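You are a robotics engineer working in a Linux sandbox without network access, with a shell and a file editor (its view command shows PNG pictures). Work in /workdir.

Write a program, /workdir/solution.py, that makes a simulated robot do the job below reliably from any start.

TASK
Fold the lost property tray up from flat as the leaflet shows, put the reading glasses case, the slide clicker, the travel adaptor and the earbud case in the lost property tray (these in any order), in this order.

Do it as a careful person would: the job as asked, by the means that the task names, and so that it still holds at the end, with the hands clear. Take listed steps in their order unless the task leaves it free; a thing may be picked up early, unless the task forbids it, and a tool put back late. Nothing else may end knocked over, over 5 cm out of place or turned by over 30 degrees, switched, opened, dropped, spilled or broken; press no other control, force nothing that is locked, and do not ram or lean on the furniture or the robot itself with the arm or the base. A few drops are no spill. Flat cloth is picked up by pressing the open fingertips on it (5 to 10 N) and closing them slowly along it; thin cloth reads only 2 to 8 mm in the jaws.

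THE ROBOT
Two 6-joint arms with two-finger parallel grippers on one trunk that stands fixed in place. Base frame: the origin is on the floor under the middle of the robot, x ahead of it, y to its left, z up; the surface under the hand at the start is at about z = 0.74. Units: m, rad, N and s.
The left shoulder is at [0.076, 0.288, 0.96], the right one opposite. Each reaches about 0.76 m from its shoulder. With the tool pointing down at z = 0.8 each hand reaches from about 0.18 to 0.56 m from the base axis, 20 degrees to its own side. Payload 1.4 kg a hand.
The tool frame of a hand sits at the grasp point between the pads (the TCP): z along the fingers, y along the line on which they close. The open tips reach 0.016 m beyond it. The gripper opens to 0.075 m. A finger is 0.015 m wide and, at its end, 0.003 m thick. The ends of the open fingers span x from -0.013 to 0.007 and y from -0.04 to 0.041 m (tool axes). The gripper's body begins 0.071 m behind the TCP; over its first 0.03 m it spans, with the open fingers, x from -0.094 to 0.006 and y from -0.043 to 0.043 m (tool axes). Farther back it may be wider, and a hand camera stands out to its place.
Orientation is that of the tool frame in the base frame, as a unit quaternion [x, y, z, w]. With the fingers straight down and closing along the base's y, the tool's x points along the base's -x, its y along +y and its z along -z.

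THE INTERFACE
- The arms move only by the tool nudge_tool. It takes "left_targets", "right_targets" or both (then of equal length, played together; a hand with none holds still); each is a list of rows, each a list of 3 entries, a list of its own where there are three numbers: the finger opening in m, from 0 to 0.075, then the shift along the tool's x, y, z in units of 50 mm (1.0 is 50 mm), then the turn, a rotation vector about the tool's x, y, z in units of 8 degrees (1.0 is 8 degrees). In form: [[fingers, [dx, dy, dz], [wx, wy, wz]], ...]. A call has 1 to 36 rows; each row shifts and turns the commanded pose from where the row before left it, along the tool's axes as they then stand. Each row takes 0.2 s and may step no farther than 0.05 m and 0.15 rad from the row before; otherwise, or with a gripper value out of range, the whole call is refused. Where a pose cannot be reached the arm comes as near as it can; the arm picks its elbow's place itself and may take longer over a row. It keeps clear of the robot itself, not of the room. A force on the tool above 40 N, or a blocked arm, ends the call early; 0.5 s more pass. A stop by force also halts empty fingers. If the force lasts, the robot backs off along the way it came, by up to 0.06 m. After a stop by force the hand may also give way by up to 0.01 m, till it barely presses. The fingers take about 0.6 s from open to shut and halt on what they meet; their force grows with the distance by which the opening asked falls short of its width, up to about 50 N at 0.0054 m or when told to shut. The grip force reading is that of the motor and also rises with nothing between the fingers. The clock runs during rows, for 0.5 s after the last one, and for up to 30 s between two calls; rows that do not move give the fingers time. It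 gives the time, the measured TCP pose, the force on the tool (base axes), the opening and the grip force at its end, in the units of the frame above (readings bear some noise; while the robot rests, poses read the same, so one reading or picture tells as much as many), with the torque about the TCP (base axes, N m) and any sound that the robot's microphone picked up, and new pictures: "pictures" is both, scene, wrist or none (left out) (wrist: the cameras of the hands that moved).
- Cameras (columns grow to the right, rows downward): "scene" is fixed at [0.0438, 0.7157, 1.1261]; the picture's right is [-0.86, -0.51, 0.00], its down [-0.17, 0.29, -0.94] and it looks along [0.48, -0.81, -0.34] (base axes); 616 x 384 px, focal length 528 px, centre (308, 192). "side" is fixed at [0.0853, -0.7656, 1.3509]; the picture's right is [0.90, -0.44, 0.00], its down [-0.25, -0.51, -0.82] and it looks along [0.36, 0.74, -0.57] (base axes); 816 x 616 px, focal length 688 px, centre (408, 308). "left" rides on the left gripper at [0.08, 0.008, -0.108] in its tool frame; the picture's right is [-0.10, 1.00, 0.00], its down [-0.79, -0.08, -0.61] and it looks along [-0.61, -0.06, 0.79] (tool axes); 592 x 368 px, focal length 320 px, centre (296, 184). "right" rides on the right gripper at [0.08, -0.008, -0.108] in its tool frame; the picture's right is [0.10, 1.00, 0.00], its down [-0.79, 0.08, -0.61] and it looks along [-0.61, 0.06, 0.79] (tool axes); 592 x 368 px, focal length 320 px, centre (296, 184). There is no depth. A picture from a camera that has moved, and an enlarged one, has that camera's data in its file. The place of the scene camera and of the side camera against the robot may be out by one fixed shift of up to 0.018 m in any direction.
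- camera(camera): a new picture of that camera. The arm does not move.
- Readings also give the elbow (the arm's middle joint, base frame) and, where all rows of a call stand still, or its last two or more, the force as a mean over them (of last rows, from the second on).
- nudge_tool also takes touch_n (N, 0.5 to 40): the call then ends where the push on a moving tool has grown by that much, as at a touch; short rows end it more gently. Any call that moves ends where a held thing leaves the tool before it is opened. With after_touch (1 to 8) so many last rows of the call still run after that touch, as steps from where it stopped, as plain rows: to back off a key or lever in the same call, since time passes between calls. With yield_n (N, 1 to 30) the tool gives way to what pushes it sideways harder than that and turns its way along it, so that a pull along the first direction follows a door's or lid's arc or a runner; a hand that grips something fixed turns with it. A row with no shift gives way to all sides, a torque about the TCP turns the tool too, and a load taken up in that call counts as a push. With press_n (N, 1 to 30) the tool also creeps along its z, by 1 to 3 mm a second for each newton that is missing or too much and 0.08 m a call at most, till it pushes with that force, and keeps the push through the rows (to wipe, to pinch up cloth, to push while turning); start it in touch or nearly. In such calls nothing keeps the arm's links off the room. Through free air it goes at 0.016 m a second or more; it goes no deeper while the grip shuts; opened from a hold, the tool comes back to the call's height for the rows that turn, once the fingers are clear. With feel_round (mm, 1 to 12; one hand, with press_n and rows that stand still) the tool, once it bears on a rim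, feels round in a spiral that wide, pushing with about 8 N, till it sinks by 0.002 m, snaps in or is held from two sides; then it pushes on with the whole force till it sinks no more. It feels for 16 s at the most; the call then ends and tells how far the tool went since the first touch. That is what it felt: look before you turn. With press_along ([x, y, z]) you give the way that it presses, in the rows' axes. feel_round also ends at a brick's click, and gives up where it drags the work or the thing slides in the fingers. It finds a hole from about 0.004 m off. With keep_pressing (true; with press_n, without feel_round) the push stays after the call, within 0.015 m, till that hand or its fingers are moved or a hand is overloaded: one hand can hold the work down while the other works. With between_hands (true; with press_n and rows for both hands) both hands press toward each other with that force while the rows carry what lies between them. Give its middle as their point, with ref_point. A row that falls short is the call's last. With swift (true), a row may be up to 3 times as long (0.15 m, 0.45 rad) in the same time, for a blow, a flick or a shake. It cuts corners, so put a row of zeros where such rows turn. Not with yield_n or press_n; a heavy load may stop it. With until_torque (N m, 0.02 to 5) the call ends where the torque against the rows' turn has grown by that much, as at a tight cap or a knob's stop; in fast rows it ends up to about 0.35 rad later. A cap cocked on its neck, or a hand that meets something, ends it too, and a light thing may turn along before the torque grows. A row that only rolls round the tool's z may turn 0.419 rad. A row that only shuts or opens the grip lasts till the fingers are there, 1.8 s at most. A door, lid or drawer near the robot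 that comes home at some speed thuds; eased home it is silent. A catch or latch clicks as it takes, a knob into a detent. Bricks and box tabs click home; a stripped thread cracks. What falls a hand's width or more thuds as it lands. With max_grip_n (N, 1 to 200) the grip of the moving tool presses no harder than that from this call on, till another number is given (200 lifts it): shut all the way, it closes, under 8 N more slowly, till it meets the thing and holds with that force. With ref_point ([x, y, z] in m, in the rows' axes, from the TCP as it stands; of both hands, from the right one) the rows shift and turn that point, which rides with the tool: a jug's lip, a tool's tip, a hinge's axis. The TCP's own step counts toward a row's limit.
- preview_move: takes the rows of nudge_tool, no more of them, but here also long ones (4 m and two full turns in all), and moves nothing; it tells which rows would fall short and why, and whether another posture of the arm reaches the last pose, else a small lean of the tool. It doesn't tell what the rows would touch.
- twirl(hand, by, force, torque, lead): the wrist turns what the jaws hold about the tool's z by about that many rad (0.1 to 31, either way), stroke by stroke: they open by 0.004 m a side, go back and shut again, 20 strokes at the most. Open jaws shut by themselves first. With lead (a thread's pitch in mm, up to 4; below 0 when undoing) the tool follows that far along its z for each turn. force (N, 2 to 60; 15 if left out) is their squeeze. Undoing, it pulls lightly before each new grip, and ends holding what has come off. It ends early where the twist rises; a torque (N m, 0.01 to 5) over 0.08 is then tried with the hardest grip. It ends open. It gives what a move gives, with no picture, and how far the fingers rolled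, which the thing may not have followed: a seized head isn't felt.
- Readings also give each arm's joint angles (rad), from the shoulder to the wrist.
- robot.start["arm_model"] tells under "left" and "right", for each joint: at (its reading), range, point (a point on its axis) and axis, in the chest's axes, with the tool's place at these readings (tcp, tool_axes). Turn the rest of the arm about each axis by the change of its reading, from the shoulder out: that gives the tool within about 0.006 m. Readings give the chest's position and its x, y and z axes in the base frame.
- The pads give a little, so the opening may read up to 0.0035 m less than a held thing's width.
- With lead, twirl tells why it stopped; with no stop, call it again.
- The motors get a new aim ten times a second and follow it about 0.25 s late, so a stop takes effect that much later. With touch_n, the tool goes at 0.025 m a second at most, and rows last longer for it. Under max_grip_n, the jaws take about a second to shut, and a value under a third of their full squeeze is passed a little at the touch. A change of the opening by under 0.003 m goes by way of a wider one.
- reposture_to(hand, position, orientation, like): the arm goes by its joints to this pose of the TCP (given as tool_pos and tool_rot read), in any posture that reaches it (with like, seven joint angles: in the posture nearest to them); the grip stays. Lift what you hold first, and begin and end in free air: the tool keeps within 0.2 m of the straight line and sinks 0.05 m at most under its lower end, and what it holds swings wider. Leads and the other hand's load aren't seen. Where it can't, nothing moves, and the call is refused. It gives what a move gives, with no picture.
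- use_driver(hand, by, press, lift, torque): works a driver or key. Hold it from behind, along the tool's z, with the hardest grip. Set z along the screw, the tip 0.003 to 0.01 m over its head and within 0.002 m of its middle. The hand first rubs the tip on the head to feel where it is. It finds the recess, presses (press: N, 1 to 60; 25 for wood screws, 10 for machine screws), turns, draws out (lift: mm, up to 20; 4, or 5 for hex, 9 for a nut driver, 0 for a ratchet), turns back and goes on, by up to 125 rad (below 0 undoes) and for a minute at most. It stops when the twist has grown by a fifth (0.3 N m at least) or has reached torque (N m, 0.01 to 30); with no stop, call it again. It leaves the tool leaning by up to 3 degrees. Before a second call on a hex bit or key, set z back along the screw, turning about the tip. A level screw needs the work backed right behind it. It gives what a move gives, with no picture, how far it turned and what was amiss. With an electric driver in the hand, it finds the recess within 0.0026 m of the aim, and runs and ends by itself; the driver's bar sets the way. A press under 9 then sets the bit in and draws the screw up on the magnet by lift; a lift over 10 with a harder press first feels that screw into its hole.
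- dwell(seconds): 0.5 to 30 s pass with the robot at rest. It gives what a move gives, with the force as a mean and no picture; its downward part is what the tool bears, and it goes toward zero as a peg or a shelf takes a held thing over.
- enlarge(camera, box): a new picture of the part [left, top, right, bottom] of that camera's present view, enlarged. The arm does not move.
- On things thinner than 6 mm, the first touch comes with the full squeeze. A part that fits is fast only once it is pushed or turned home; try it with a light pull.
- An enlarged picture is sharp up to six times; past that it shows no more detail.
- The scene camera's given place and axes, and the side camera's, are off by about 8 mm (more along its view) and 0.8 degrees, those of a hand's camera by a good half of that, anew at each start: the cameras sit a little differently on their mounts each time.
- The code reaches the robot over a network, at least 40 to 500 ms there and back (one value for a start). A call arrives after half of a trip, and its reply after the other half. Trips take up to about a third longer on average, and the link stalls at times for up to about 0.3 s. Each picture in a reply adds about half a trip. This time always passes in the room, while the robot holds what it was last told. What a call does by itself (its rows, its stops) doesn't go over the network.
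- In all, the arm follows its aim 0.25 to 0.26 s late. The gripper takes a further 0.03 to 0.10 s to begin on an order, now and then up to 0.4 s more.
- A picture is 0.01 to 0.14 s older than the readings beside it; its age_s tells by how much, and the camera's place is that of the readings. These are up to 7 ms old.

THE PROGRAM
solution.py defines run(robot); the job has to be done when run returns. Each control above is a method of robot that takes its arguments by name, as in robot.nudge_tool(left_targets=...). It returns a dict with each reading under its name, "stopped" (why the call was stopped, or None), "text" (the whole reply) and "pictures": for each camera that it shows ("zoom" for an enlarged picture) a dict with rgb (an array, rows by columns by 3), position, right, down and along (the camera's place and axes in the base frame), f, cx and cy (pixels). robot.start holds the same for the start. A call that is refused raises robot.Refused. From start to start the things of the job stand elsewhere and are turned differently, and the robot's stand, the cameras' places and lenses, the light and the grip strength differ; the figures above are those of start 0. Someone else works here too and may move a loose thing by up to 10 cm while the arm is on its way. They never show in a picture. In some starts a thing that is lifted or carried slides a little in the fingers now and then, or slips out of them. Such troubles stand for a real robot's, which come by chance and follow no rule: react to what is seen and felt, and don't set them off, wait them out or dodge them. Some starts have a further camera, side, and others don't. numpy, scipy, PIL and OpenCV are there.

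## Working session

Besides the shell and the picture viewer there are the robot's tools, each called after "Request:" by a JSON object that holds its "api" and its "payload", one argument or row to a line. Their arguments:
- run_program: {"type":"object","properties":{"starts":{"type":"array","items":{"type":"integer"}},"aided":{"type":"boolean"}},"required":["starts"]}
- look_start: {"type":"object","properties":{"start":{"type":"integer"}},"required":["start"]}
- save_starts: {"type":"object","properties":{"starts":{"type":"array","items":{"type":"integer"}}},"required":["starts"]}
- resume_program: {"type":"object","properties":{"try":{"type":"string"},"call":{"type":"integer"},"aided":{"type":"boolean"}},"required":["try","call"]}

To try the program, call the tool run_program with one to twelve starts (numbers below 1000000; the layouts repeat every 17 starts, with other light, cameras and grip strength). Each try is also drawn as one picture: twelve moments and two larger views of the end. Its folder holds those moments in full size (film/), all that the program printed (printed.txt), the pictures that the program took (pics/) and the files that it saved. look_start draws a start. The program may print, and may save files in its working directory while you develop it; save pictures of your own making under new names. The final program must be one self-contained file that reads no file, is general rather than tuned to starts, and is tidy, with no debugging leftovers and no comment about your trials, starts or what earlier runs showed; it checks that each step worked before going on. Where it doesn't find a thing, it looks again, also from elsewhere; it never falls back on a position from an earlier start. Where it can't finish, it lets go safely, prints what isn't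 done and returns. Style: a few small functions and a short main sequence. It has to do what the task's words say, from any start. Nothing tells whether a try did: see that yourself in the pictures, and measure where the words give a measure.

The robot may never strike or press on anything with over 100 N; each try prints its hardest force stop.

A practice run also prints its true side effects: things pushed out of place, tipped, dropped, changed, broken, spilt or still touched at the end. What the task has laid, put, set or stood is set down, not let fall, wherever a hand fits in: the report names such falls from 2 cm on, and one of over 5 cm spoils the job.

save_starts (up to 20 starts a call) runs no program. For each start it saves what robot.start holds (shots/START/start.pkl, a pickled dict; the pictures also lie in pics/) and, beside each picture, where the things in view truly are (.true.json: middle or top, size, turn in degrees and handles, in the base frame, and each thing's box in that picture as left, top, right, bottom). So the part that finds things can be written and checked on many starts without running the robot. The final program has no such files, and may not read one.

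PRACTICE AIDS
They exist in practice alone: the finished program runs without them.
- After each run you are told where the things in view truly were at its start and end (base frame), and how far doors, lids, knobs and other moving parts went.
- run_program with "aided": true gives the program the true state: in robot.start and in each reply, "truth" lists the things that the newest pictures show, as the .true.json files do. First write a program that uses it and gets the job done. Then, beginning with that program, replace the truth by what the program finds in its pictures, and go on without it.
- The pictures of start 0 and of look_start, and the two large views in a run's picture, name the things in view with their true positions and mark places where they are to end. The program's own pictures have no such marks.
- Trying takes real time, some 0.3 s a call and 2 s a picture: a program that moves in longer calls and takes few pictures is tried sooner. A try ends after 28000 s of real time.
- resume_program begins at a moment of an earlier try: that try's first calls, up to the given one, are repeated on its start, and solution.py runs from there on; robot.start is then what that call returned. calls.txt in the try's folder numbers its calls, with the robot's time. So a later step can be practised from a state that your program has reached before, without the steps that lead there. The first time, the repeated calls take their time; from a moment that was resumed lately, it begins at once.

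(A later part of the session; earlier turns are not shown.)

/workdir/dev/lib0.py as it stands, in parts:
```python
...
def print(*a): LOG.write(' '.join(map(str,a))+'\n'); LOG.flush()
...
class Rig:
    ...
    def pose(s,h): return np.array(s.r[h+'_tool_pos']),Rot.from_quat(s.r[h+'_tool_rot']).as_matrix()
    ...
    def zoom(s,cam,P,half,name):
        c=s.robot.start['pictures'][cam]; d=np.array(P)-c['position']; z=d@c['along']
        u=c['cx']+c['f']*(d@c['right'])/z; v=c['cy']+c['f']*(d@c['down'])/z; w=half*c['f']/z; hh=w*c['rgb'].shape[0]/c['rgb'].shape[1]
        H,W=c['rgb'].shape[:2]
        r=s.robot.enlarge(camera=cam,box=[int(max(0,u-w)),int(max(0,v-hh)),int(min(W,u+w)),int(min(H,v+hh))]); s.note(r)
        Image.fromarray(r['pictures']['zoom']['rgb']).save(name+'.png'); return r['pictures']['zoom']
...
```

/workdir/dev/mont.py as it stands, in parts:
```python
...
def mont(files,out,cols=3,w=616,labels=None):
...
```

Request:
{"api": "run_program", "payload": {
  "starts": [7,16,11],
  "aided": true
}}

```text
start 7: the program ran to its end; ended at 80 s after 36 calls; force stops 0; side effects: none; picture: runs/009_start7/film.png
truly, at the start (base frame, m): lost property tray middle [0.378, -0.047, 0.741], turned -76.0 degrees; reading glasses case middle [0.582, 0.212, 0.756], turned -90.0 degrees; lost property tray inside top [0.382, -0.046, 0.743], turned -76.0 degrees; slide clicker middle [0.365, -0.382, 0.75], turned 137.0 degrees; travel adaptor middle [0.308, -0.497, 0.759], turned -142.0 degrees; earbud case middle [0.223, 0.219, 0.752], turned -16.0 degrees; lost property tray left front ear middle [0.243, 0.079, 0.741], turned to 0.0 degrees (shut 90.0, open 0.0); lost property tray right front ear middle [0.315, -0.221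, 0.741], turned to 0.0 degrees (shut 90.0, open 0.0); lost property tray left outer wall middle [0.343, 0.099, 0.741], turned to 0.0 degrees (shut 90.0, open 0.0); lost property tray right inner wall middle [0.427, -0.25, 0.741], turned to 0.0 degrees (shut 90.0, open 0.0); lost property tray left wall top middle [0.336, 0.128, 0.741], turned to 0.0 degrees (shut 90.0, open 0.0); lost property tray right wall top middle [0.42, -0.222, 0.741], turned to 0.0 degrees (shut 90.0, open 0.0); lost property tray front wall middle [0.278, -0.071, 0.741], turned to 0.0 degrees (shut 90.0, open 0.0); lost property tray right outer wall middle [0.413, -0.193, 0.741], turned to 0.0 degrees (shut 90.0, open 0.0); lost property tray left inner wall middle [0.329, 0.157, 0.741], turned to 0.0 degrees (shut 90.0, open 0.0); lost property tray left back ear middle [0.441, 0.127, 0.741], turned to 0.0 degrees (shut 90.0, open 0.0)
truly, at the end (base frame, m): lost property tray middle [0.378, -0.047, 0.741], turned -76.0 degrees; reading glasses case middle [0.582, 0.212, 0.756], turned -90.0 degrees; lost property tray inside top [0.382, -0.046, 0.743], turned -76.0 degrees; slide clicker middle [0.365, -0.382, 0.75], turned 137.0 degrees; travel adaptor middle [0.308, -0.497, 0.759], turned -142.0 degrees; earbud case middle [0.223, 0.219, 0.752], turned -16.0 degrees; lost property tray right front ear middle [0.315, -0.221, 0.741], turned to 0.0 degrees (shut 90.0, open 0.0); lost property tray right inner wall middle [0.427, -0.25, 0.741], turned to 0.0 degrees (shut 90.0, open 0.0); lost property tray right wall top middle [0.42, -0.222, 0.741], turned to 0.0 degrees (shut 90.0, open 0.0); lost property tray right outer wall middle [0.413, -0.193, 0.741], turned to 0.0 degrees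 (shut 90.0, open 0.0); lost property tray left inner wall middle [0.329, 0.157, 0.741], turned to 0.0 degrees (shut 90.0, open 0.0); lost property tray left wall top middle [0.336, 0.128, 0.741], turned to 0.0 degrees (shut 90.0, open 0.0); lost property tray left outer wall middle [0.343, 0.099, 0.741], turned to 0.0 degrees (shut 90.0, open 0.0); lost property tray left front ear middle [0.243, 0.079, 0.741], turned to 0.0 degrees (shut 90.0, open 0.0); lost property tray front wall middle [0.278, -0.071, 0.741], turned to 0.0 degrees (shut 90.0, open 0.0); lost property tray left back ear middle [0.441, 0.127, 0.741], turned to 0.0 degrees (shut 90.0, open 0.0)
truly, parts that move: lost property tray left front ear turns from 90 (shut) to 0 (open) degrees: 0 at the start, 0 to 0 on the way, 0 at the end; lost property tray right front ear turns from 90 (shut) to 0 (open) degrees: 0 at the start, 0 to 0 on the way, 0 at the end; lost property tray left outer wall turns from 90 (shut) to 0 (open) degrees: 0 at the start, 0 to 0 on the way, 0 at the end; lost property tray right inner wall turns from 90 (shut) to 0 (open) degrees: 0 at the start, 0 to 0 on the way, 0 at the end; lost property tray left wall top turns from 90 (shut) to 0 (open) degrees: 0 at the start, 0 to 0 on the way, 0 at the end; lost property tray right wall top turns from 90 (shut) to 0 (open) degrees: 0 at the start, 0 to 0 on the way, 0 at the end; lost property tray front wall turns from 90 (shut) to 0 (open) degrees: 0 at the start, 0 to 0 on the way, 0 at the end; lost property tray right outer wall turns from 90 (shut) to 0 (open) degrees: 0 at the start, 0 to 0 on the way, 0 at the end

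start 16: the program ran to its end; ended at 76 s after 36 calls; force stops 0; side effects: none; picture: runs/009_start16/film.png
truly, at the start (base frame, m): lost property tray middle [0.332, 0.038, 0.741], turned -92.0 degrees; reading glasses case middle [0.373, 0.377, 0.756], turned 9.0 degrees; lost property tray inside top [0.336, 0.038, 0.743], turned -92.0 degrees; slide clicker middle [0.569, -0.261, 0.75], turned 104.0 degrees; travel adaptor middle [0.297, -0.318, 0.759], turned 51.0 degrees; earbud case middle [0.242, 0.392, 0.752], turned -98.0 degrees; lost property tray left outer wall middle [0.338, 0.188, 0.741], turned to 0.0 degrees (shut 90.0, open 0.0); lost property tray left wall top middle [0.339, 0.218, 0.741], turned to 0.0 degrees (shut 90.0, open 0.0); lost property tray left inner wall middle [0.34, 0.247, 0.741], turned to 0.0 degrees (shut 90.0, open 0.0); lost property tray left back ear middle [0.44, 0.188, 0.741], turned to 0.0 degrees (shut 90.0, open 0.0); lost property tray left front ear middle [0.236, 0.196, 0.741], turned to 0.0 degrees (shut 90.0, open 0.0); lost property tray right front ear middle [0.224, -0.112, 0.741], turned to 0.0 degrees (shut 90.0, open 0.0); lost property tray right outer wall middle [0.326, -0.112, 0.741], turned to 0.0 degrees (shut 90.0, open 0.0); lost property tray front wall middle [0.229, 0.042, 0.741], turned to 0.0 degrees (shut 90.0, open 0.0); lost property tray right wall top middle [0.325, -0.142, 0.741], turned to 0.0 degrees (shut 90.0, open 0.0); lost property tray back wall middle [0.435, 0.034, 0.741], turned to 0.0 degrees (shut 90.0, open 0.0)
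truly, at the end (base frame, m): lost property tray middle [0.332, 0.038, 0.741], turned -92.0 degrees; reading glasses case middle [0.373, 0.377, 0.756], turned 9.0 degrees; lost property tray inside top [0.336, 0.038, 0.743], turned -92.0 degrees; slide clicker middle [0.569, -0.261, 0.75], turned 104.0 degrees; travel adaptor middle [0.297, -0.318, 0.759], turned 51.0 degrees; earbud case middle [0.242, 0.392, 0.752], turned -98.0 degrees; lost property tray left inner wall middle [0.34, 0.247, 0.741], turned to 0.0 degrees (shut 90.0, open 0.0); lost property tray left wall top middle [0.339, 0.218, 0.741], turned to 0.0 degrees (shut 90.0, open 0.0); lost property tray left front ear middle [0.236, 0.196, 0.741], turned to 0.0 degrees (shut 90.0, open 0.0); lost property tray left outer wall middle [0.338, 0.188, 0.741], turned to 0.0 degrees (shut 90.0, open 0.0); lost property tray right inner wall middle [0.324, -0.171, 0.741], turned to 0.0 degrees (shut 90.0, open 0.0); lost property tray left back ear middle [0.44, 0.188, 0.741], turned to 0.0 degrees (shut 90.0, open 0.0); lost property tray right wall top middle [0.325, -0.142, 0.741], turned to 0.0 degrees (shut 90.0, open 0.0); lost property tray right front ear middle [0.224, -0.112, 0.741], turned to 0.0 degrees (shut 90.0, open 0.0); lost property tray right outer wall middle [0.326, -0.112, 0.741], turned to 0.0 degrees (shut 90.0, open 0.0); lost property tray right back ear middle [0.427, -0.12, 0.741], turned to 0.0 degrees (shut 90.0, open 0.0)
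truly, parts that move: lost property tray left outer wall turns from 90 (shut) to 0 (open) degrees: 0 at the start, 0 to 0 on the way, 0 at the end; lost property tray left wall top turns from 90 (shut) to 0 (open) degrees: 0 at the start, 0 to 0 on the way, 0 at the end; lost property tray left inner wall turns from 90 (shut) to 0 (open) degrees: 0 at the start, 0 to 0 on the way, 0 at the end; lost property tray left back ear turns from 90 (shut) to 0 (open) degrees: 0 at the start, 0 to 0 on the way, 0 at the end; lost property tray left front ear turns from 90 (shut) to 0 (open) degrees: 0 at the start, 0 to 0 on the way, 0 at the end; lost property tray right front ear turns from 90 (shut) to 0 (open) degrees: 0 at the start, 0 to 0 on the way, 0 at the end; lost property tray right outer wall turns from 90 (shut) to 0 (open) degrees: 0 at the start, 0 to 0 on the way, 0 at the end; lost property tray front wall turns from 90 (shut) to 0 (open) degrees: 0 at the start, 0 to 0 on the way, 0 at the end

start 11: the program ran to its end; ended at 88 s after 36 calls; force stops 0; side effects: none; picture: runs/009_start11/film.png
truly, at the start (base frame, m): lost property tray middle [0.368, 0.009, 0.741], turned -74.0 degrees; reading glasses case middle [0.391, 0.394, 0.756], turned -175.0 degrees; lost property tray inside top [0.372, 0.01, 0.743], turned -74.0 degrees; slide clicker middle [0.329, -0.398, 0.75], turned -16.0 degrees; travel adaptor middle [0.238, -0.315, 0.759], turned 21.0 degrees; earbud case middle [0.224, 0.302, 0.752], turned 58.0 degrees; lost property tray right front ear middle [0.314, -0.168, 0.741], turned to 0.0 degrees (shut 90.0, open 0.0); lost property tray front wall middle [0.269, -0.02, 0.741], turned to 0.0 degrees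 (shut 90.0, open 0.0); lost property tray right outer wall middle [0.411, -0.135, 0.741], turned to 0.0 degrees (shut 90.0, open 0.0); lost property tray left outer wall middle [0.326, 0.153, 0.741], turned to 0.0 degrees (shut 90.0, open 0.0); lost property tray left wall top middle [0.317, 0.182, 0.741], turned to 0.0 degrees (shut 90.0, open 0.0); lost property tray right wall top middle [0.419, -0.163, 0.741], turned to 0.0 degrees (shut 90.0, open 0.0); lost property tray left inner wall middle [0.309, 0.21, 0.741], turned to 0.0 degrees (shut 90.0, open 0.0); lost property tray left front ear middle [0.227, 0.128, 0.741], turned to 0.0 degrees (shut 90.0, open 0.0); lost property tray right inner wall middle [0.427, -0.191, 0.741], turned to 0.0 degrees (shut 90.0, open 0.0); lost property tray left back ear middle [0.422, 0.186, 0.741], turned to 0.0 degrees (shut 90.0, open 0.0)
truly, at the end (base frame, m): lost property tray middle [0.368, 0.009, 0.741], turned -74.0 degrees; reading glasses case middle [0.391, 0.394, 0.756], turned -175.0 degrees; lost property tray inside top [0.372, 0.01, 0.743], turned -74.0 degrees; slide clicker middle [0.329, -0.398, 0.75], turned -16.0 degrees; travel adaptor middle [0.238, -0.315, 0.759], turned 21.0 degrees; earbud case middle [0.224, 0.302, 0.752], turned 58.0 degrees; lost property tray left inner wall middle [0.309, 0.21, 0.741], turned to 0.0 degrees (shut 90.0, open 0.0); lost property tray left wall top middle [0.317, 0.182, 0.741], turned to 0.0 degrees (shut 90.0, open 0.0); lost property tray right front ear middle [0.314, -0.168, 0.741], turned to 0.0 degrees (shut 90.0, open 0.0); lost property tray left outer wall middle [0.326, 0.153, 0.741], turned to 0.0 degrees (shut 90.0, open 0.0); lost property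 tray left back ear middle [0.422, 0.186, 0.741], turned to 0.0 degrees (shut 90.0, open 0.0); lost property tray left front ear middle [0.227, 0.128, 0.741], turned to 0.0 degrees (shut 90.0, open 0.0); lost property tray right inner wall middle [0.427, -0.191, 0.741], turned to 0.0 degrees (shut 90.0, open 0.0); lost property tray right wall top middle [0.419, -0.163, 0.741], turned to 0.0 degrees (shut 90.0, open 0.0); lost property tray right outer wall middle [0.411, -0.135, 0.741], turned to 0.0 degrees (shut 90.0, open 0.0)
truly, parts that move: lost property tray right front ear turns from 90 (shut) to 0 (open) degrees: 0 at the start, 0 to 0 on the way, 0 at the end; lost property tray front wall turns from 90 (shut) to 0 (open) degrees: 0 at the start, 0 to 0 on the way, 0 at the end; lost property tray right outer wall turns from 90 (shut) to 0 (open) degrees: 0 at the start, 0 to 0 on the way, 0 at the end; lost property tray left outer wall turns from 90 (shut) to 0 (open) degrees: 0 at the start, 0 to 0 on the way, 0 at the end; lost property tray left wall top turns from 90 (shut) to 0 (open) degrees: 0 at the start, 0 to 0 on the way, 0 at the end; lost property tray right wall top turns from 90 (shut) to 0 (open) degrees: 0 at the start, 0 to 0 on the way, 0 at the end; lost property tray left inner wall turns from 90 (shut) to 0 (open) degrees: 0 at the start, 0 to 0 on the way, 0 at the end; lost property tray left front ear turns from 90 (shut) to 0 (open) degrees: 0 at the start, 0 to 0 on the way, 0 at the end
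```

```bash
cd /workdir; ls -d runs/* | tail -3; cat runs/009*/log.txt | cut -c1-200; cat > dev/rect.py <<'E'
import pickle,numpy as np,cv2,sys,glob
def proj(c,P):
    d=P-c['position']; z=d@c['along']; return np.stack([c['cx']+c['f']*(d@c['right'])/z,c['cy']+c['f']*(d@c['down'])/z],-1)
z,z2,z3,T=pickle.load(open(glob.glob('runs/*_start11/zoom.pkl')[-1],'rb'))
t=T['tray']; a=np.radians(t['yaw']%180-90); Q=np.array([[np.cos(a),-np.sin(a),0],[np.sin(a),np.cos(a),0],[0,0,1]])
Y,X=np.meshgrid(np.arange(0.26,-0.26,-1/3000),np.arange(0.15,-0.15,-1/3000))
P=np.stack([X,Y,0*X],-1)@Q.T+[*t['centre'][:2],0.743]
uv=proj(z,P).astype(np.float32)
im=cv2.remap(z['rgb'][...,::-1].copy(),uv[...,0]-.5,uv[...,1]-.5,cv2.INTER_CUBIC)
cv2.imwrite('dev/m1.png',np.clip(im*1.4,0,255).astype(np.uint8))
E
python3 dev/rect.py
```

```text
runs/009_start11
runs/009_start16
runs/009_start7
```

View /workdir/dev/m1.png

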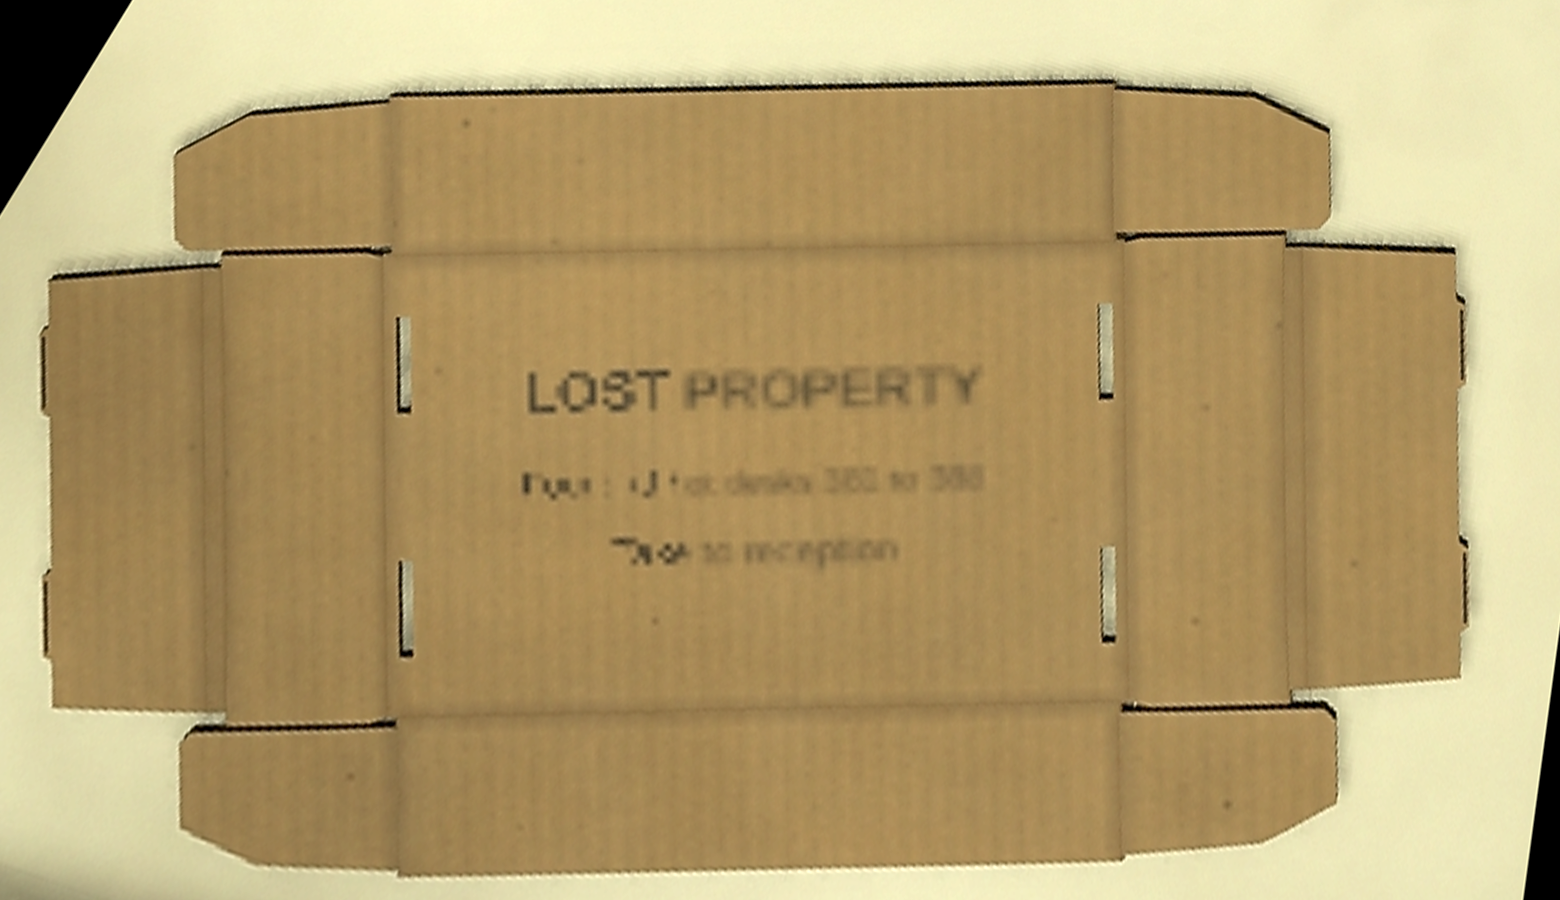

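```bash
cd /workdir; python3 - <<'E'
import pickle,sys,cv2,numpy as np
sys.path.insert(0,'dev'); from mont import mont
ims=[]
for s,ks in((7,[0,4,18,27]),(16,[1,9,19,25]),(11,[3,11,15,22])):
    d,T,M=pickle.load(open(f'runs/009_start{s}/cal.pkl','rb'))
    for k in ks:
        h,r,c=d[k]; ims.append(r['pictures'][h]['rgb'][...,::-1].copy())
mont(ims,'dev/m1.png',4,440)
E
```

```text
(no output)
```

View /workdir/dev/m1.png

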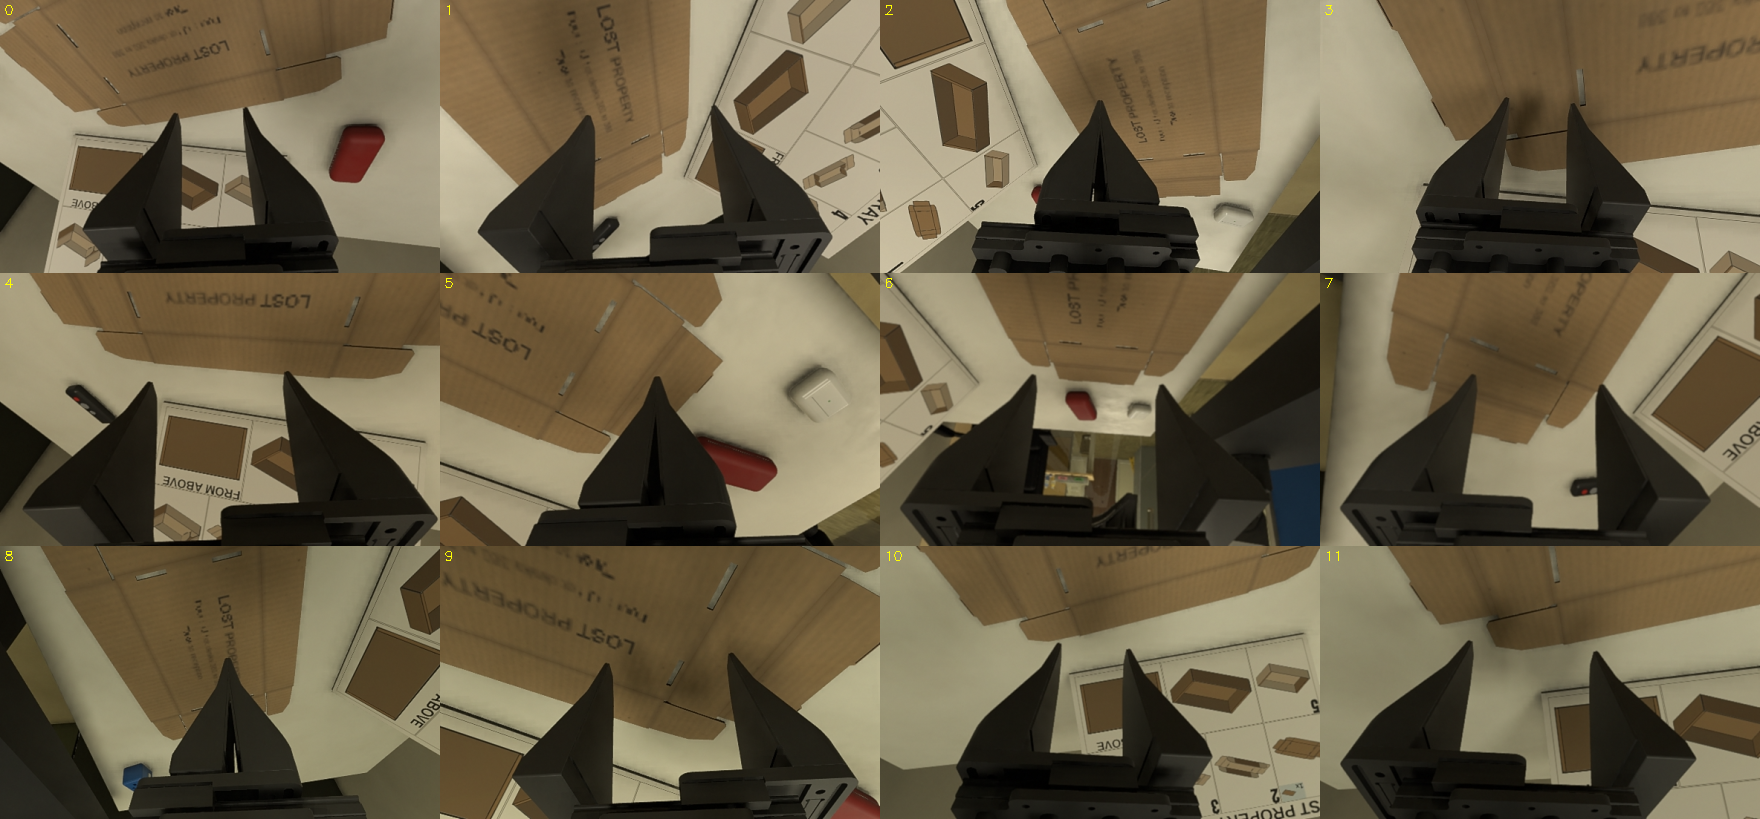

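```bash
cd /workdir; cat > dev/col.py <<'E'
import json,glob,pickle,numpy as np,cv2
np.set_printoptions(precision=2,suppress=True,linewidth=200)
def proj(c,P):
    d=P-c['position']; z=d@c['along']; return np.stack([c['cx']+c['f']*(d@c['right'])/z,c['cy']+c['f']*(d@c['down'])/z],-1)
import collections
A=collections.defaultdict(list)
for s in range(17):
    T={}
    for f in glob.glob(f'shots/{s}/pics/*.true.json'):
        for t in json.load(open(f))['things']: T[t['name']]=t
    st=pickle.load(open(f'shots/{s}/start.pkl','rb'))
    for cn in('scene','side'):
        c=st['pictures'][cn]; im=c['rgb'].astype(float)+3
        def samp(P):
            uv=proj(c,P).round().astype(int); ok=(uv>=0).all(1)&(uv[:,0]<im.shape[1])&(uv[:,1]<im.shape[0]); v=im[uv[ok,1],uv[ok,0]]
            if not len(v): return np.full(3,np.nan)
            return np.median(np.c_[np.log(v[:,0]/v[:,1]),np.log(v[:,1]/v[:,2]),v.max(1)],0)
        t=T['lost property tray']; a=np.radians(t['yaw']); Q=np.array([[np.cos(a),-np.sin(a),0],[np.sin(a),np.cos(a),0],[0,0,1]])
        g=np.random.rand(500,3)*2-1
        A['card'].append(samp(g*[.2,.07,0]@Q.T+t['centre'])); A['table'].append(samp(np.c_[g[:,0]*.03+.02,np.sign(g[:,1])*(.28+.05*abs(g[:,1])),g[:,2]*0]+t['centre']))
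        for n in('reading glasses case','slide clicker','travel adaptor','earbud case'):
            A[n].append(samp(g*.008+T[n]['centre']))
for k,v in A.items(): print(k,np.nanpercentile(v,[0,10,50,90,100],axis=0).T.round(2).tolist())
print(np.percentile(np.array(A['card'])-A['table'],[0,10,50,90,100],axis=0).T)
E
python3 dev/col.py
```

```text
card [[0.18, 0.19, 0.22, 0.25, 0.27], [0.36, 0.38, 0.42, 0.46, 0.49], [78.0, 89.0, 107.0, 119.0, 134.0]]
table [[0.01, 0.03, 0.05, 0.08, 0.09], [0.14, 0.17, 0.2, 0.23, 0.27], [41.0, 115.45, 150.0, 175.2, 195.0]]
reading glasses case [[0.37, 0.72, 0.9, 1.03, 1.08], [0.1, 0.15, 0.2, 0.28, 0.38], [39.0, 73.3, 109.0, 122.4, 131.0]]
slide clicker [[-0.17, 0.0, 0.05, 0.09, 0.11], [-0.19, 0.11, 0.17, 0.26, 0.33], [21.0, 28.0, 40.5, 122.45, 163.0]]
travel adaptor [[-0.63, -0.56, -0.4, -0.09, 0.06], [-0.45, -0.42, -0.3, -0.05, 0.16], [37.0, 55.3, 90.5, 125.4, 169.0]]
earbud case [[0.0, 0.02, 0.04, 0.07, 0.09], [0.1, 0.14, 0.17, 0.22, 0.26], [58.0, 110.1, 154.5, 184.2, 193.0]]
[[  0.15   0.16   0.16   0.17   0.17]
 [  0.2    0.21   0.23   0.24   0.25]
 [-76.5  -57.7  -49.5   -2.4   67.5 ]]
```

```bash
cd /workdir; cat > dev/vis.py <<'E'
import numpy as np, cv2
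from scipy.spatial.transform import Rotation as Rot
from scipy.ndimage import map_coordinates
def rv(v): return Rot.from_rotvec(v).as_matrix()
def Rz(a): return rv([0,0,np.radians(a)])
TABLE=0.74; HALF=0.0015
def tray_panels():
    """name: (parent, hinge point, hinge axis, outline); flat blank, x across, y along, in m"""
    P={'floor':(None,(0,0),(0,0,1),[(76.5,-123.3),(76.5,123.3),(-76.5,123.3),(-76.5,-123.3)])}
    for a in(1,-1):
        P['wall',a]=('floor',(76.5*a,0),(0,-a,0),[(76.5*a,-120),(129.3*a,-120),(129.3*a,120),(76.5*a,120)])
        P['outer',a]=('floor',(0,123.3*a),(a,0,0),[(77.5,123.3*a),(77.5,176.3*a),(-77.5,176.3*a),(-77.5,123.3*a)])
        P['top',a]=(('outer',a),(0,176.3*a),(a,0,0),[(73.5,176.3*a),(73.3,183*a),(-73.3,183*a),(-73.5,176.3*a)])
        P['inner',a]=(('top',a),(0,183*a),(a,0,0),[(x,y*a) for x,y in[(73.3,183),(70.2,233),(55,233),(54,236),(28,236),(27,233),(-27,233),(-28,236),(-54,236),(-55,233),(-70.2,233),(-73.3,183)]])
        for b in(1,-1):
            P['ear',a,b]=(('wall',a),(0,119.9*b),(b,0,0),[(x*a,y*b) for x,y in[(79.5,120),(127.5,120),(123.7,167),(111,191.3),(82.8,191.3),(79.5,188)]])
    out={}
    for k,(par,h,ax,poly) in P.items():
        poly=np.array(poly)/1000
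        if cv2.contourArea(poly.astype(np.float32),True)<0: poly=poly[::-1]
        out[k]=(par,np.array([h[0]/1000,h[1]/1000,0]),np.array(ax,float),np.c_[poly,np.zeros(len(poly))])
    return out
PANELS=tray_panels(); NAMES=list(PANELS)
def edge_samples(step=0.005):
    S=[]
    for i,k in enumerate(NAMES):
        poly=PANELS[k][3]; loops=[poly]
        if k=='floor':
            for a in(1,-1):
                for b in(1,-1):
                    q=np.array([(24.5*a,114.3*b,0),(56*a,114.3*b,0),(56*a,118.8*b,0),(24.5*a,118.8*b,0)])/1000
                    loops.append(q if a*b<0 else q[::-1])
        for lp in loops[:1]:
            for p,q in zip(lp,np.roll(lp,-1,0)):
                L=np.linalg.norm(q-p); n=int(L/step); t=(q-p)/L
                for s in(np.arange(n)+.5)/max(n,1): S.append([i,*(p+s*(q-p)),*t,t[1],-t[0],0])
    S=np.array(S); return S[:,0].astype(int),S[:,1:4],S[:,4:7],S[:,7:10]
SI,SP,ST,SN=edge_samples()
def frames(pose,ang):
    F={'floor':(Rz(pose[2]),np.array([pose[0],pose[1],TABLE+HALF]))}
    for k in NAMES[1:]:
        par,h,ax,_=PANELS[k]; R,t=F[par]; r=rv(ax*np.radians(ang.get(k,0)))
        F[k]=(R@r,t+R@(h-r@h))
    return np.array([F[k][0] for k in NAMES]),np.array([F[k][1] for k in NAMES])
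def cam_of(pic): return np.array(pic['position']),np.array([pic['right'],pic['down'],pic['along']]).T
def proj(pic,cam,P):
    d=(P-cam[0])@cam[1]; z=np.maximum(d[...,2:],0.01)
    return d[...,:2]/z*pic['f']+[pic['cx']-.5,pic['cy']-.5]
def classify(rgb):
    im=cv2.GaussianBlur(rgb.astype(np.float32),(0,0),0.7)+3; L=np.log(im)
    rg=L[...,0]-L[...,1]; gb=L[...,1]-L[...,2]; v=im.max(2)
    w=(v>90)&(rg+gb<0.42)&(rg+gb>0.05)
    w0=(np.median(rg[w]),np.median(gb[w])) if w.sum()>2000 else (0.05,0.2)
    rg=rg-w0[0]; gb=gb-w0[1]
    card=(rg>0.08)&(rg<0.32)&(rg+gb>0.2)&(gb>0.08)&(v>42)
    table=(np.abs(rg)<0.09)&(np.abs(rg+gb)<=0.2)&(v>62)
    return card,table,np.log(rgb.astype(np.float32).sum(2)+30)
def cover(pic,cam,Rs,ts,sc=1):
    H,W=pic['rgb'].shape[:2]; m=np.zeros((H,W),np.uint8)
    for k,R,t in zip(NAMES,Rs,ts):
        for s in(-HALF,0,HALF):
            cv2.fillPoly(m,[np.clip(proj(pic,cam,(PANELS[k][3]+[0,0,s])@R.T+t)*16,-3e5,3e5).round().astype(np.int32)],1,shift=4)
    return m
def points(Rs,ts,idx,side): return np.einsum('nij,nj->ni',Rs[SI[idx]],SP[idx]+side[:,None]*[0,0,HALF])+ts[SI[idx]]
def match(pic,cam,Rs,ts,reach):
    """silhouette samples of the model and where the picture has them"""
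    if 'cls' not in pic: pic['cls']=classify(pic['rgb'])
    card,table,lum=pic['cls']; H,W=card.shape; idx=np.arange(len(SI)); one=np.ones(len(SI))
    a,b=proj(pic,cam,points(Rs,ts,idx,one)),proj(pic,cam,points(Rs,ts,idx,-one))
    P=points(Rs,ts,idx,0*one); m=proj(pic,cam,P)
    t=proj(pic,cam,P+0.002*np.einsum('nij,nj->ni',Rs[SI],ST))-m; o=proj(pic,cam,P+0.002*np.einsum('nij,nj->ni',Rs[SI],SN))-m
    n=np.c_[t[:,1],-t[:,0]]/(np.linalg.norm(t,axis=1)[:,None]+1e-9); n*=np.sign((n*o).sum(1))[:,None]
    side=np.sign(((a-b)*n).sum(1)); uv=np.where(side[:,None]>0,a,b)
    ok=(uv>2).all(1)&(uv[:,0]<W-3)&(uv[:,1]<H-3)&(((P-cam[0])@cam[1])[:,2]>0.04)
    cov=cover(pic,cam,Rs,ts)
    for d in(2.5,5): ok&=map_coordinates(cov,(uv+d*n).T[::-1],order=0)==0
    idx,uv,n,side=idx[ok],uv[ok],n[ok],side[ok]
    w=max(3,reach//3); s=np.arange(-reach-w-3,reach+w+3); g=(uv[:,None]+s[None,:,None]*n[:,None]).transpose(2,0,1)[::-1]
    C,T=[np.cumsum(map_coordinates(x.astype(np.float32),g,order=0),1) for x in(card,table)]
    j=np.arange(w+3,len(s)-w-3)
    inn=(C[:,j-2]-C[:,j-2-w])/w; out=(T[:,j+w]-T[:,j])/w
    sc=np.minimum(inn,out)+0.2*(inn+out)-0.25*(T[:,j]-T[:,j-2])/2-0.15*np.abs(s[j])/reach
    best=sc.argmax(1); r=np.arange(len(idx)); good=np.minimum(inn,out)[r,best]>0.6
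    fine=s[j[best]][:,None]+np.arange(-3,3.6,0.5)
    Lp=map_coordinates(lum,(uv[:,None]+fine[...,None]*n[:,None]).transpose(2,0,1)[::-1],order=1,mode='nearest')
    gr=np.maximum(np.diff(Lp,axis=1),0)**3+1e-12; d=(gr*(fine[:,1:]-0.25)).sum(1)/gr.sum(1)
    return idx[good],side[good],(uv+d[:,None]*n)[good],n[good],len(idx)
def fit(pics,model,x0,sigma,reaches=(40,25,12,6,4),mean=None):
    """model(x) -> (Rs, ts, cams)"""
    x=np.array(x0,float); mean=x.copy() if mean is None else mean; sigma=np.array(sigma,float)
    for reach in reaches:
        Rs,ts,cams=model(x); M=[match(p,c,Rs,ts,reach) for p,c in zip(pics,cams)]
        def res(x):
            Rs,ts,cams=model(x)
            return np.concatenate([((proj(p,c,points(Rs,ts,m[0],m[1]))-m[2])*m[3]).sum(1) for p,c,m in zip(pics,cams,M)])
        r=res(x); Jm=np.array([(res(x+0.01*sigma*e)-r)/0.01 for e in np.eye(len(x))]).T
        d=np.zeros(len(x)); k=max(0.8,reach/6)
        for it in range(8):
            e=r+Jm@d; w=1/(1+(e/(k*(3 if it<2 else 1)))**2)/(2*k)**2
            A=Jm.T@(w[:,None]*Jm)+np.eye(len(x)); d=-np.linalg.solve(A,Jm.T@(w*r)+(x-mean)/sigma)
        x=x+d*sigma
    e=res(x); return x,dict(n=len(e),inl=int((np.abs(e)<1.5).sum()),tot=sum(m[4] for m in M),rms=float(np.median(np.abs(e))) if len(e) else 9,sd=np.sqrt(np.diag(np.linalg.inv(A)))*sigma,M=M,A=A)
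def draw(pic,cam,Rs,ts,M=None):
    im=np.clip(pic['rgb'][...,::-1]*1.3,0,255).astype(np.uint8).copy()
    for k,R,t in zip(NAMES,Rs,ts):
        cv2.polylines(im,[np.clip(proj(pic,cam,PANELS[k][3]@R.T+t)*16,-3e5,3e5).round().astype(np.int32)],True,(0,255,0),1,cv2.LINE_AA,shift=4)
    if M is not None:
        for p in M[2]: cv2.circle(im,tuple(p.round().astype(int)),1,(0,0,255),-1)
    return im
E
cat > dev/cal1.py <<'E'
import sys,pickle,time; sys.path.insert(0,'dev')
from vis import *; from mont import mont
np.set_printoptions(precision=1,suppress=True,linewidth=200)
ims=[]
for s in(7,16,11):
    d,T,M=pickle.load(open(f'runs/009_start{s}/cal.pkl','rb')); t=T['tray']
    Rs,ts=frames([*t['centre'][:2],t['yaw']%180-90],{})
    for i,(h,r,c) in enumerate(d):
        pic=r['pictures'][h]; p,R=cam_of(pic); tcp=np.array(r[h+'_tool_pos'])
        model=lambda x:(Rs,ts,[(tcp+x[:3]+rv(x[3:])@(p-tcp),rv(x[3:])@R)])
        x,info=fit([pic],model,np.zeros(6),[.01]*3+[.06]*3,(40,30,20,12,6,4,4))
        if s==16: print(s,h,i,x[:3]*1000,np.degrees(x[3:]),info['inl'],info['tot'],round(info['rms'],2),info['sd'][:3]*1000,np.degrees(info['sd'][3:]))
        if i%8==1: ims.append(draw(pic,model(x)[2][0],Rs,ts,info['M'][0]))
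mont(ims,'dev/m1.png',4,440)
E
time python3 dev/cal1.py
```

```text
16 left 0 [ 5.   8.8 -8.6] [2.6 4.4 0.9] 107 115 0.13 [2.1 3.2 2.7] [0.6 0.7 0.4]
16 left 1 [  9.9  12.1 -14.5] [4.  3.7 0.9] 111 113 0.16 [1.8 4.4 1.2] [0.6 0.5 0.6]
16 left 2 [ 4.6  6.3 -8.9] [3.  4.5 0.5] 128 156 0.1 [1.3 1.  0.7] [0.2 0.3 0.1]
16 left 3 [ -1.4   4.2 -10.7] [3.5 3.1 0.6] 126 187 0.11 [4.2 4.2 0.7] [0.3 1.1 0.1]
16 left 4 [ 12.1  11.7 -10.6] [5.1 3.5 0.7] 108 151 0.14 [2.1 1.9 1.1] [0.3 0.5 0.3]
16 left 5 [ 0.7  0.2 -4.3] [2.1 4.8 0.4] 150 215 0.14 [0.9 0.4 0.3] [0.1 0.3 0.1]
16 left 6 [ 5.2  5.8 -4.5] [2.  4.5 0.7] 123 180 0.14 [1.  0.4 0.4] [0.1 0.3 0.1]
16 left 7 [ 3.   7.4 -6.3] [1.  4.6 0.1] 78 86 0.16 [1.9 2.7 2.3] [1.1 1.2 1. ]
16 left 8 [ 9.6 13.7 -3.7] [2.2 4.4 0.6] 81 110 0.21 [0.7 1.2 1.9] [0.3 0.6 0.3]
16 left 9 [ 4.4 11.2 -6.2] [1.3 4.5 0.4] 78 97 0.11 [1.4 1.5 2. ] [0.4 0.7 0.3]
16 left 10 [  2.   16.6 -15. ] [1.9 4.2 0.4] 98 117 0.14 [2.3 2.  1.2] [0.4 0.8 0.4]
16 left 11 [ 5.  15.1 -9.7] [1.7 4.6 0.4] 82 104 0.13 [0.6 0.9 0.6] [0.2 0.4 0.3]
16 left 12 [ 4.2  6.6 -2.9] [1.2 4.5 0.4] 56 84 0.14 [1.8 1.8 2.4] [0.7 1.1 0.8]
16 left 13 [  7.    7.6 -10.5] [2.2 4.9 0.5] 84 150 0.14 [0.4 0.2 0.6] [0.1 0.2 0.2]
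16 left 14 [ 4.7  8.8 -8.6] [2.7 4.3 0.8] 108 115 0.09 [2.1 3.2 2.7] [0.6 0.7 0.4]
16 right 15 [-0.3  6.5  2.6] [ 0.6 -3.1  0.9] 128 129 0.12 [1.8 3.1 2.2] [0.5 0.5 0.4]
16 right 16 [0.3 2.1 1.5] [ 1.4 -2.8  1.4] 102 102 0.11 [3.3 5.8 1.9] [0.9 0.6 0.9]
16 right 17 [-2.3  6.7  2.7] [ 0.9 -2.5  1.2] 149 167 0.07 [1.5 2.8 0.8] [0.3 0.3 0.2]
16 right 18 [-0.7  3.5  3. ] [ 1.  -1.9  1. ] 139 177 0.09 [2.  2.8 0.6] [0.2 0.5 0.1]
16 right 19 [-2.4  3.9  4.1] [ 0.7 -2.6  1.1] 136 136 0.08 [1.5 2.4 0.7] [0.3 0.3 0.2]
16 right 20 [-0.2  7.7  0.1] [ 1.4 -1.7  1. ] 90 177 0.15 [1.5 0.6 0.4] [0.3 0.5 0.1]
16 right 21 [-0.4  7.4 -0.2] [ 0.7 -2.8  1.3] 152 205 0.14 [0.8 0.4 0.4] [0.1 0.3 0.1]
16 right 22 [1.4 8.9 4.7] [-0.3 -2.   0.4] 91 95 0.12 [1.6 1.7 2.1] [0.5 0.9 0.4]
16 right 23 [3.4 4.2 0.1] [ 0.7 -2.8  1.1] 119 172 0.18 [0.6 0.5 1.4] [0.1 0.4 0.1]
16 right 24 [3.1 4.3 1.4] [ 0.8 -3.   1.1] 87 108 0.07 [1.3 1.7 2.6] [0.3 0.7 0.3]
16 right 25 [-0.   3.1  4.4] [ 0.7 -3.4  1. ] 113 129 0.12 [2.2 1.7 1.3] [0.3 0.7 0.3]
16 right 26 [0.5 4.1 3. ] [ 0.8 -3.1  1.3] 85 109 0.1 [0.8 0.7 0.7] [0.2 0.3 0.3]
16 right 27 [1.1 6.4 1.1] [ 0.5 -2.8  0.9] 67 93 0.11 [1.9 2.6 3.4] [0.6 1.2 0.8]
16 right 28 [0.7 5.2 3.9] [ 0.8 -2.7  0.9] 136 188 0.09 [0.3 0.3 0.4] [0.1 0.2 0.1]
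16 right 29 [-1.3  7.4  2.4] [ 0.6 -3.1  1.1] 128 129 0.13 [1.8 3.1 2.2] [0.5 0.5 0.4]
real	0m4.182s
user	0m3.739s
sys	0m0.262s
```

View /workdir/dev/m1.png

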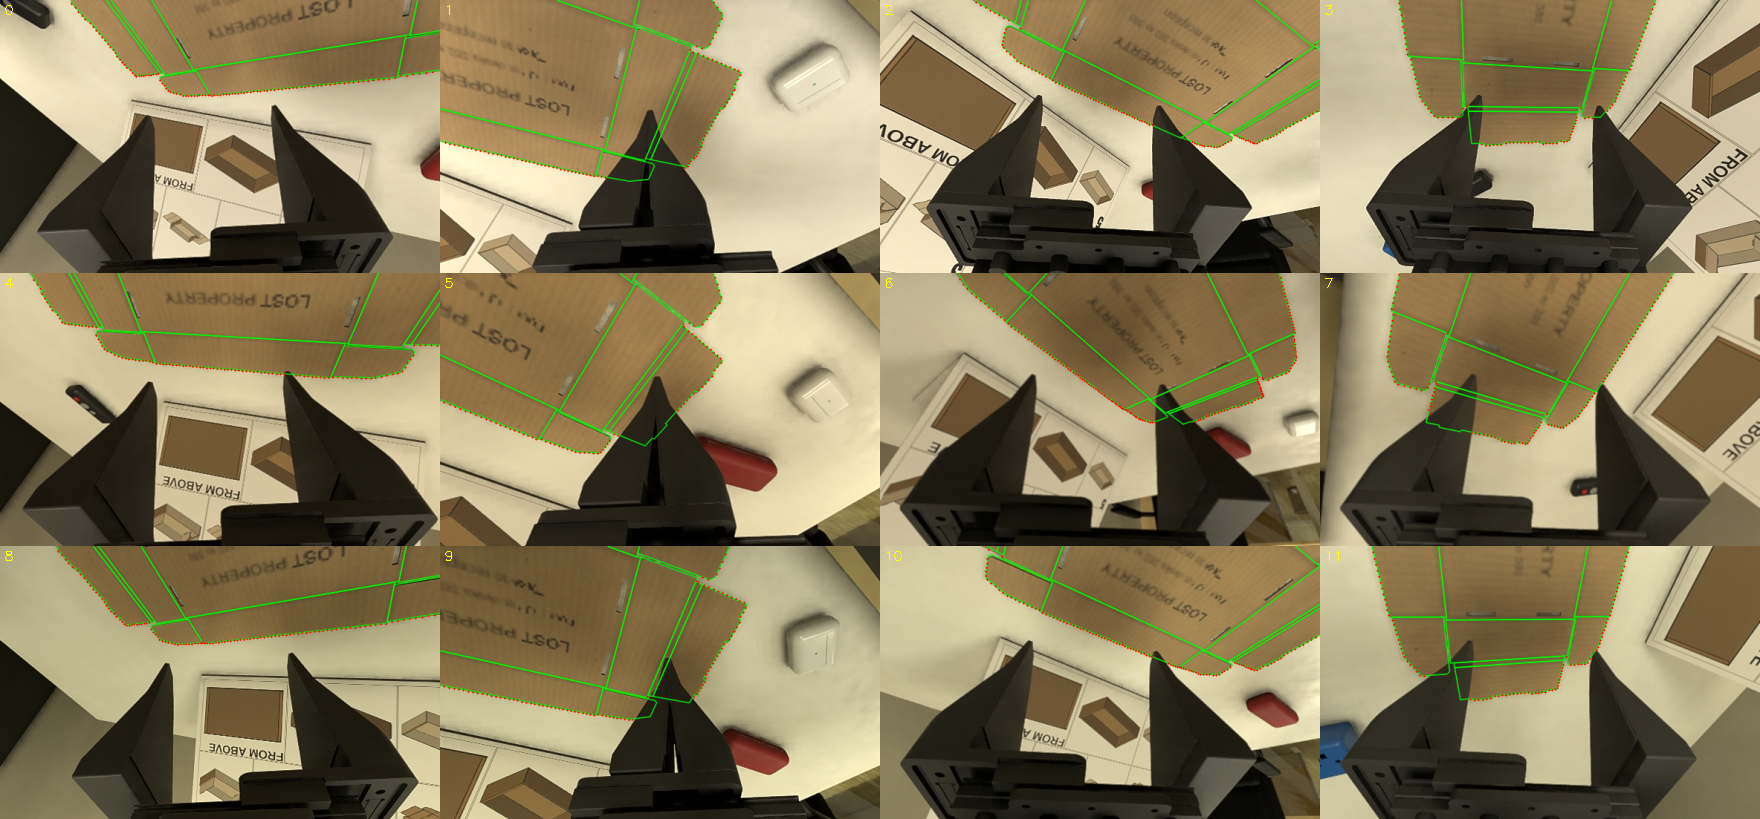

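```bash
cd /workdir; cat > dev/cal2.py <<'E'
import sys,pickle,time; sys.path.insert(0,'dev')
from vis import *; import kin
from scipy.optimize import least_squares
np.set_printoptions(precision=1,suppress=True,linewidth=200)
OUT={}
for s in(7,16,11):
    d,T,M=pickle.load(open(f'runs/009_start{s}/cal.pkl','rb')); t=T['tray']
    Rs,ts=frames([*t['centre'][:2],t['yaw']%180-90],{})
    for hand in('left','right'):
        D=[]
        for i,(h,r,c) in enumerate(d):
            if h!=hand: continue
            pic=r['pictures'][h]; p,R=cam_of(pic); tcp=np.array(r[h+'_tool_pos']); Rt=Rot.from_quat(r[h+'_tool_rot']).as_matrix()
            model=lambda x:(Rs,ts,[(tcp+x[:3]+rv(x[3:])@(p-tcp),rv(x[3:])@R)])
            sg=np.array([.01]*3+[.06]*3)
            x,info=fit([pic],model,np.zeros(6),sg,(40,30,20,12,6,4,4))
            q=np.array(r[h+'_joint angles'])[kin.J]; _,_,P,A=kin.fk(h,q,True)
            Jq=np.vstack([np.cross(A,tcp-P).T,A.T])
            Jc=np.zeros((6,6)); Jc[:3,:3]=Rt; Jc[3:,3:]=Rt; Jc[:3,3:]=np.cross(Rt.T,tcp-p).T
            # gravity torque
            com=[(P[1]+P[2])/2,(P[2]+P[3])/2,P[4],tcp+Rt@[-0.044,0,-0.11]]; ms=[1.4,1.0,0.8,0.9]; first=[1,2,3,5]
            tau=np.array([sum(A[j]@np.cross(c_-P[j],[0,0,-9.8*m]) for c_,m,f in zip(com,ms,first) if f>=j) for j in range(6)])
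            W=np.linalg.cholesky(info['A']/np.outer(sg,sg)).T*2
            D.append((x,W,Jq,Jc,tau,q))
        OUT[s,hand]=D
        for name,n in(('offs+cam',12),('+grav',16)):
            def pred(z,e):
                dq=z[:6].copy()
                if n>12: dq[1:5]+=z[12:16]*e[4][1:5]
                b=z[-3:]; return e[2]@dq+e[3]@z[6:12]+np.r_[b[0],b[1],0,0,0,b[2]]
            sig=np.r_[[.04]*6,[.004]*3,[.01]*3,[.005,.005,.02,.02][:n-12],.0005,.0005,.005]
            r=least_squares(lambda z:np.r_[np.concatenate([e[1]@(e[0]-pred(z*sig,e)) for e in D]),z],np.zeros(n+3),loss='soft_l1')
            z=r.x*sig; E=np.array([e[0]-pred(z,e) for e in D])
            print(s,hand,name,round(r.cost),'dq',np.degrees(z[:6]),'cam',z[6:9]*1e3,np.degrees(z[9:12]),np.degrees(z[12:n]).round(2).tolist(),'res',np.median(abs(E[:,:3]),0)*1e3,np.degrees(np.median(abs(E[:,3:]),0)))
pickle.dump(OUT,open('dev/calout.pkl','wb'))
E
time python3 dev/cal2.py
```

```text
7 left offs+cam 213 dq [ 0.1 -0.1  0.3 -1.1 -0.9 -2.7] cam [ 3.2  5.7 -2.7] [ 0.1 -0.5  0. ] [] res [1.  1.3 0.7] [0.2 0.1 0.1]
7 left +grav 159 dq [-0.2 -2.5  1.6 -1.4 -1.  -2.6] cam [2.4 5.1 0.6] [-0.1 -0.4  0.2] [0.11, -0.0, 0.43, 1.51] res [0.7 1.3 0.5] [0.2 0.1 0.1]
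7 right offs+cam 245 dq [ 0.9  0.1  1.4 -0.2  0.2  2.8] cam [  4.2   2.  -22.2] [ 0.2 -0.2 -0.1] [] res [1.9 1.  0.9] [0.2 0.8 0.1]
7 right +grav 139 dq [ 0.2 -1.9  1.5 -0.3  0.4  2.5] cam [  3.6   1.5 -15.5] [ 0.1 -0.3  0.1] [0.08, 0.06, 0.89, 0.73] res [0.8 0.5 0.4] [0.1 0.1 0.1]
16 left offs+cam 358 dq [ 0.6  0.5  1.1  4.3 -0.  -0.9] cam [-7.4  1.   0.4] [ 0.5  0.2 -0. ] [] res [2.7 1.1 0.9] [0.2 1.  0.2]
16 left +grav 209 dq [-0.3  0.   0.5  3.8  0.2 -0.9] cam [-7.5  0.4  5.1] [ 0.5  0.2 -0.1] [0.0, 0.06, 1.04, -0.4] res [1.2 0.8 0.6] [0.2 0.3 0.1]
16 right offs+cam 262 dq [ 1.3 -0.1  0.7 -2.9  1.2 -0.8] cam [-0.9  0.6 -4.6] [-0.5  0.  -0.1] [] res [1.  0.7 0.5] [0.2 0.2 0.2]
16 right +grav 181 dq [ 1.4 -2.9  1.5 -2.8  1.1 -0.8] cam [-1.7  0.2  1.6] [-0.4  0.  -0.3] [0.15, -0.01, 0.75, 1.67] res [1.  0.8 0.3] [0.2 0.3 0.2]
11 left offs+cam 257 dq [1.3 0.  0.6 1.5 2.  1.6] cam [ 7.2 -4.6 -5.4] [ 0.4 -0.6 -0. ] [] res [1.5 1.  0.3] [0.1 0.4 0.1]
11 left +grav 173 dq [ 0.8 -1.5  0.7  1.4  2.1  1.3] cam [ 6.1 -5.3 -0.9] [ 0.3 -0.5 -0.1] [0.08, 0.02, 0.78, 1.08] res [0.8 0.8 0.5] [0.1 0.1 0.1]
11 right offs+cam 180 dq [ 0.5  0.3  0.3 -4.   1.4  2.6] cam [ -2.2   3.4 -12.2] [-0.8 -0.1  0. ] [] res [0.6 1.6 0.2] [0.4 0.2 0.1]
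11 right +grav 128 dq [ 0.3 -3.1  2.1 -4.2  1.3  2.6] cam [-3.3  3.  -6.7] [-0.8 -0.1  0. ] [0.16, -0.01, 0.5, 1.47] res [1.1 0.7 0.5] [0.2 0.3 0.1]
real	0m5.471s
user	0m5.405s
sys	0m0.134s
```

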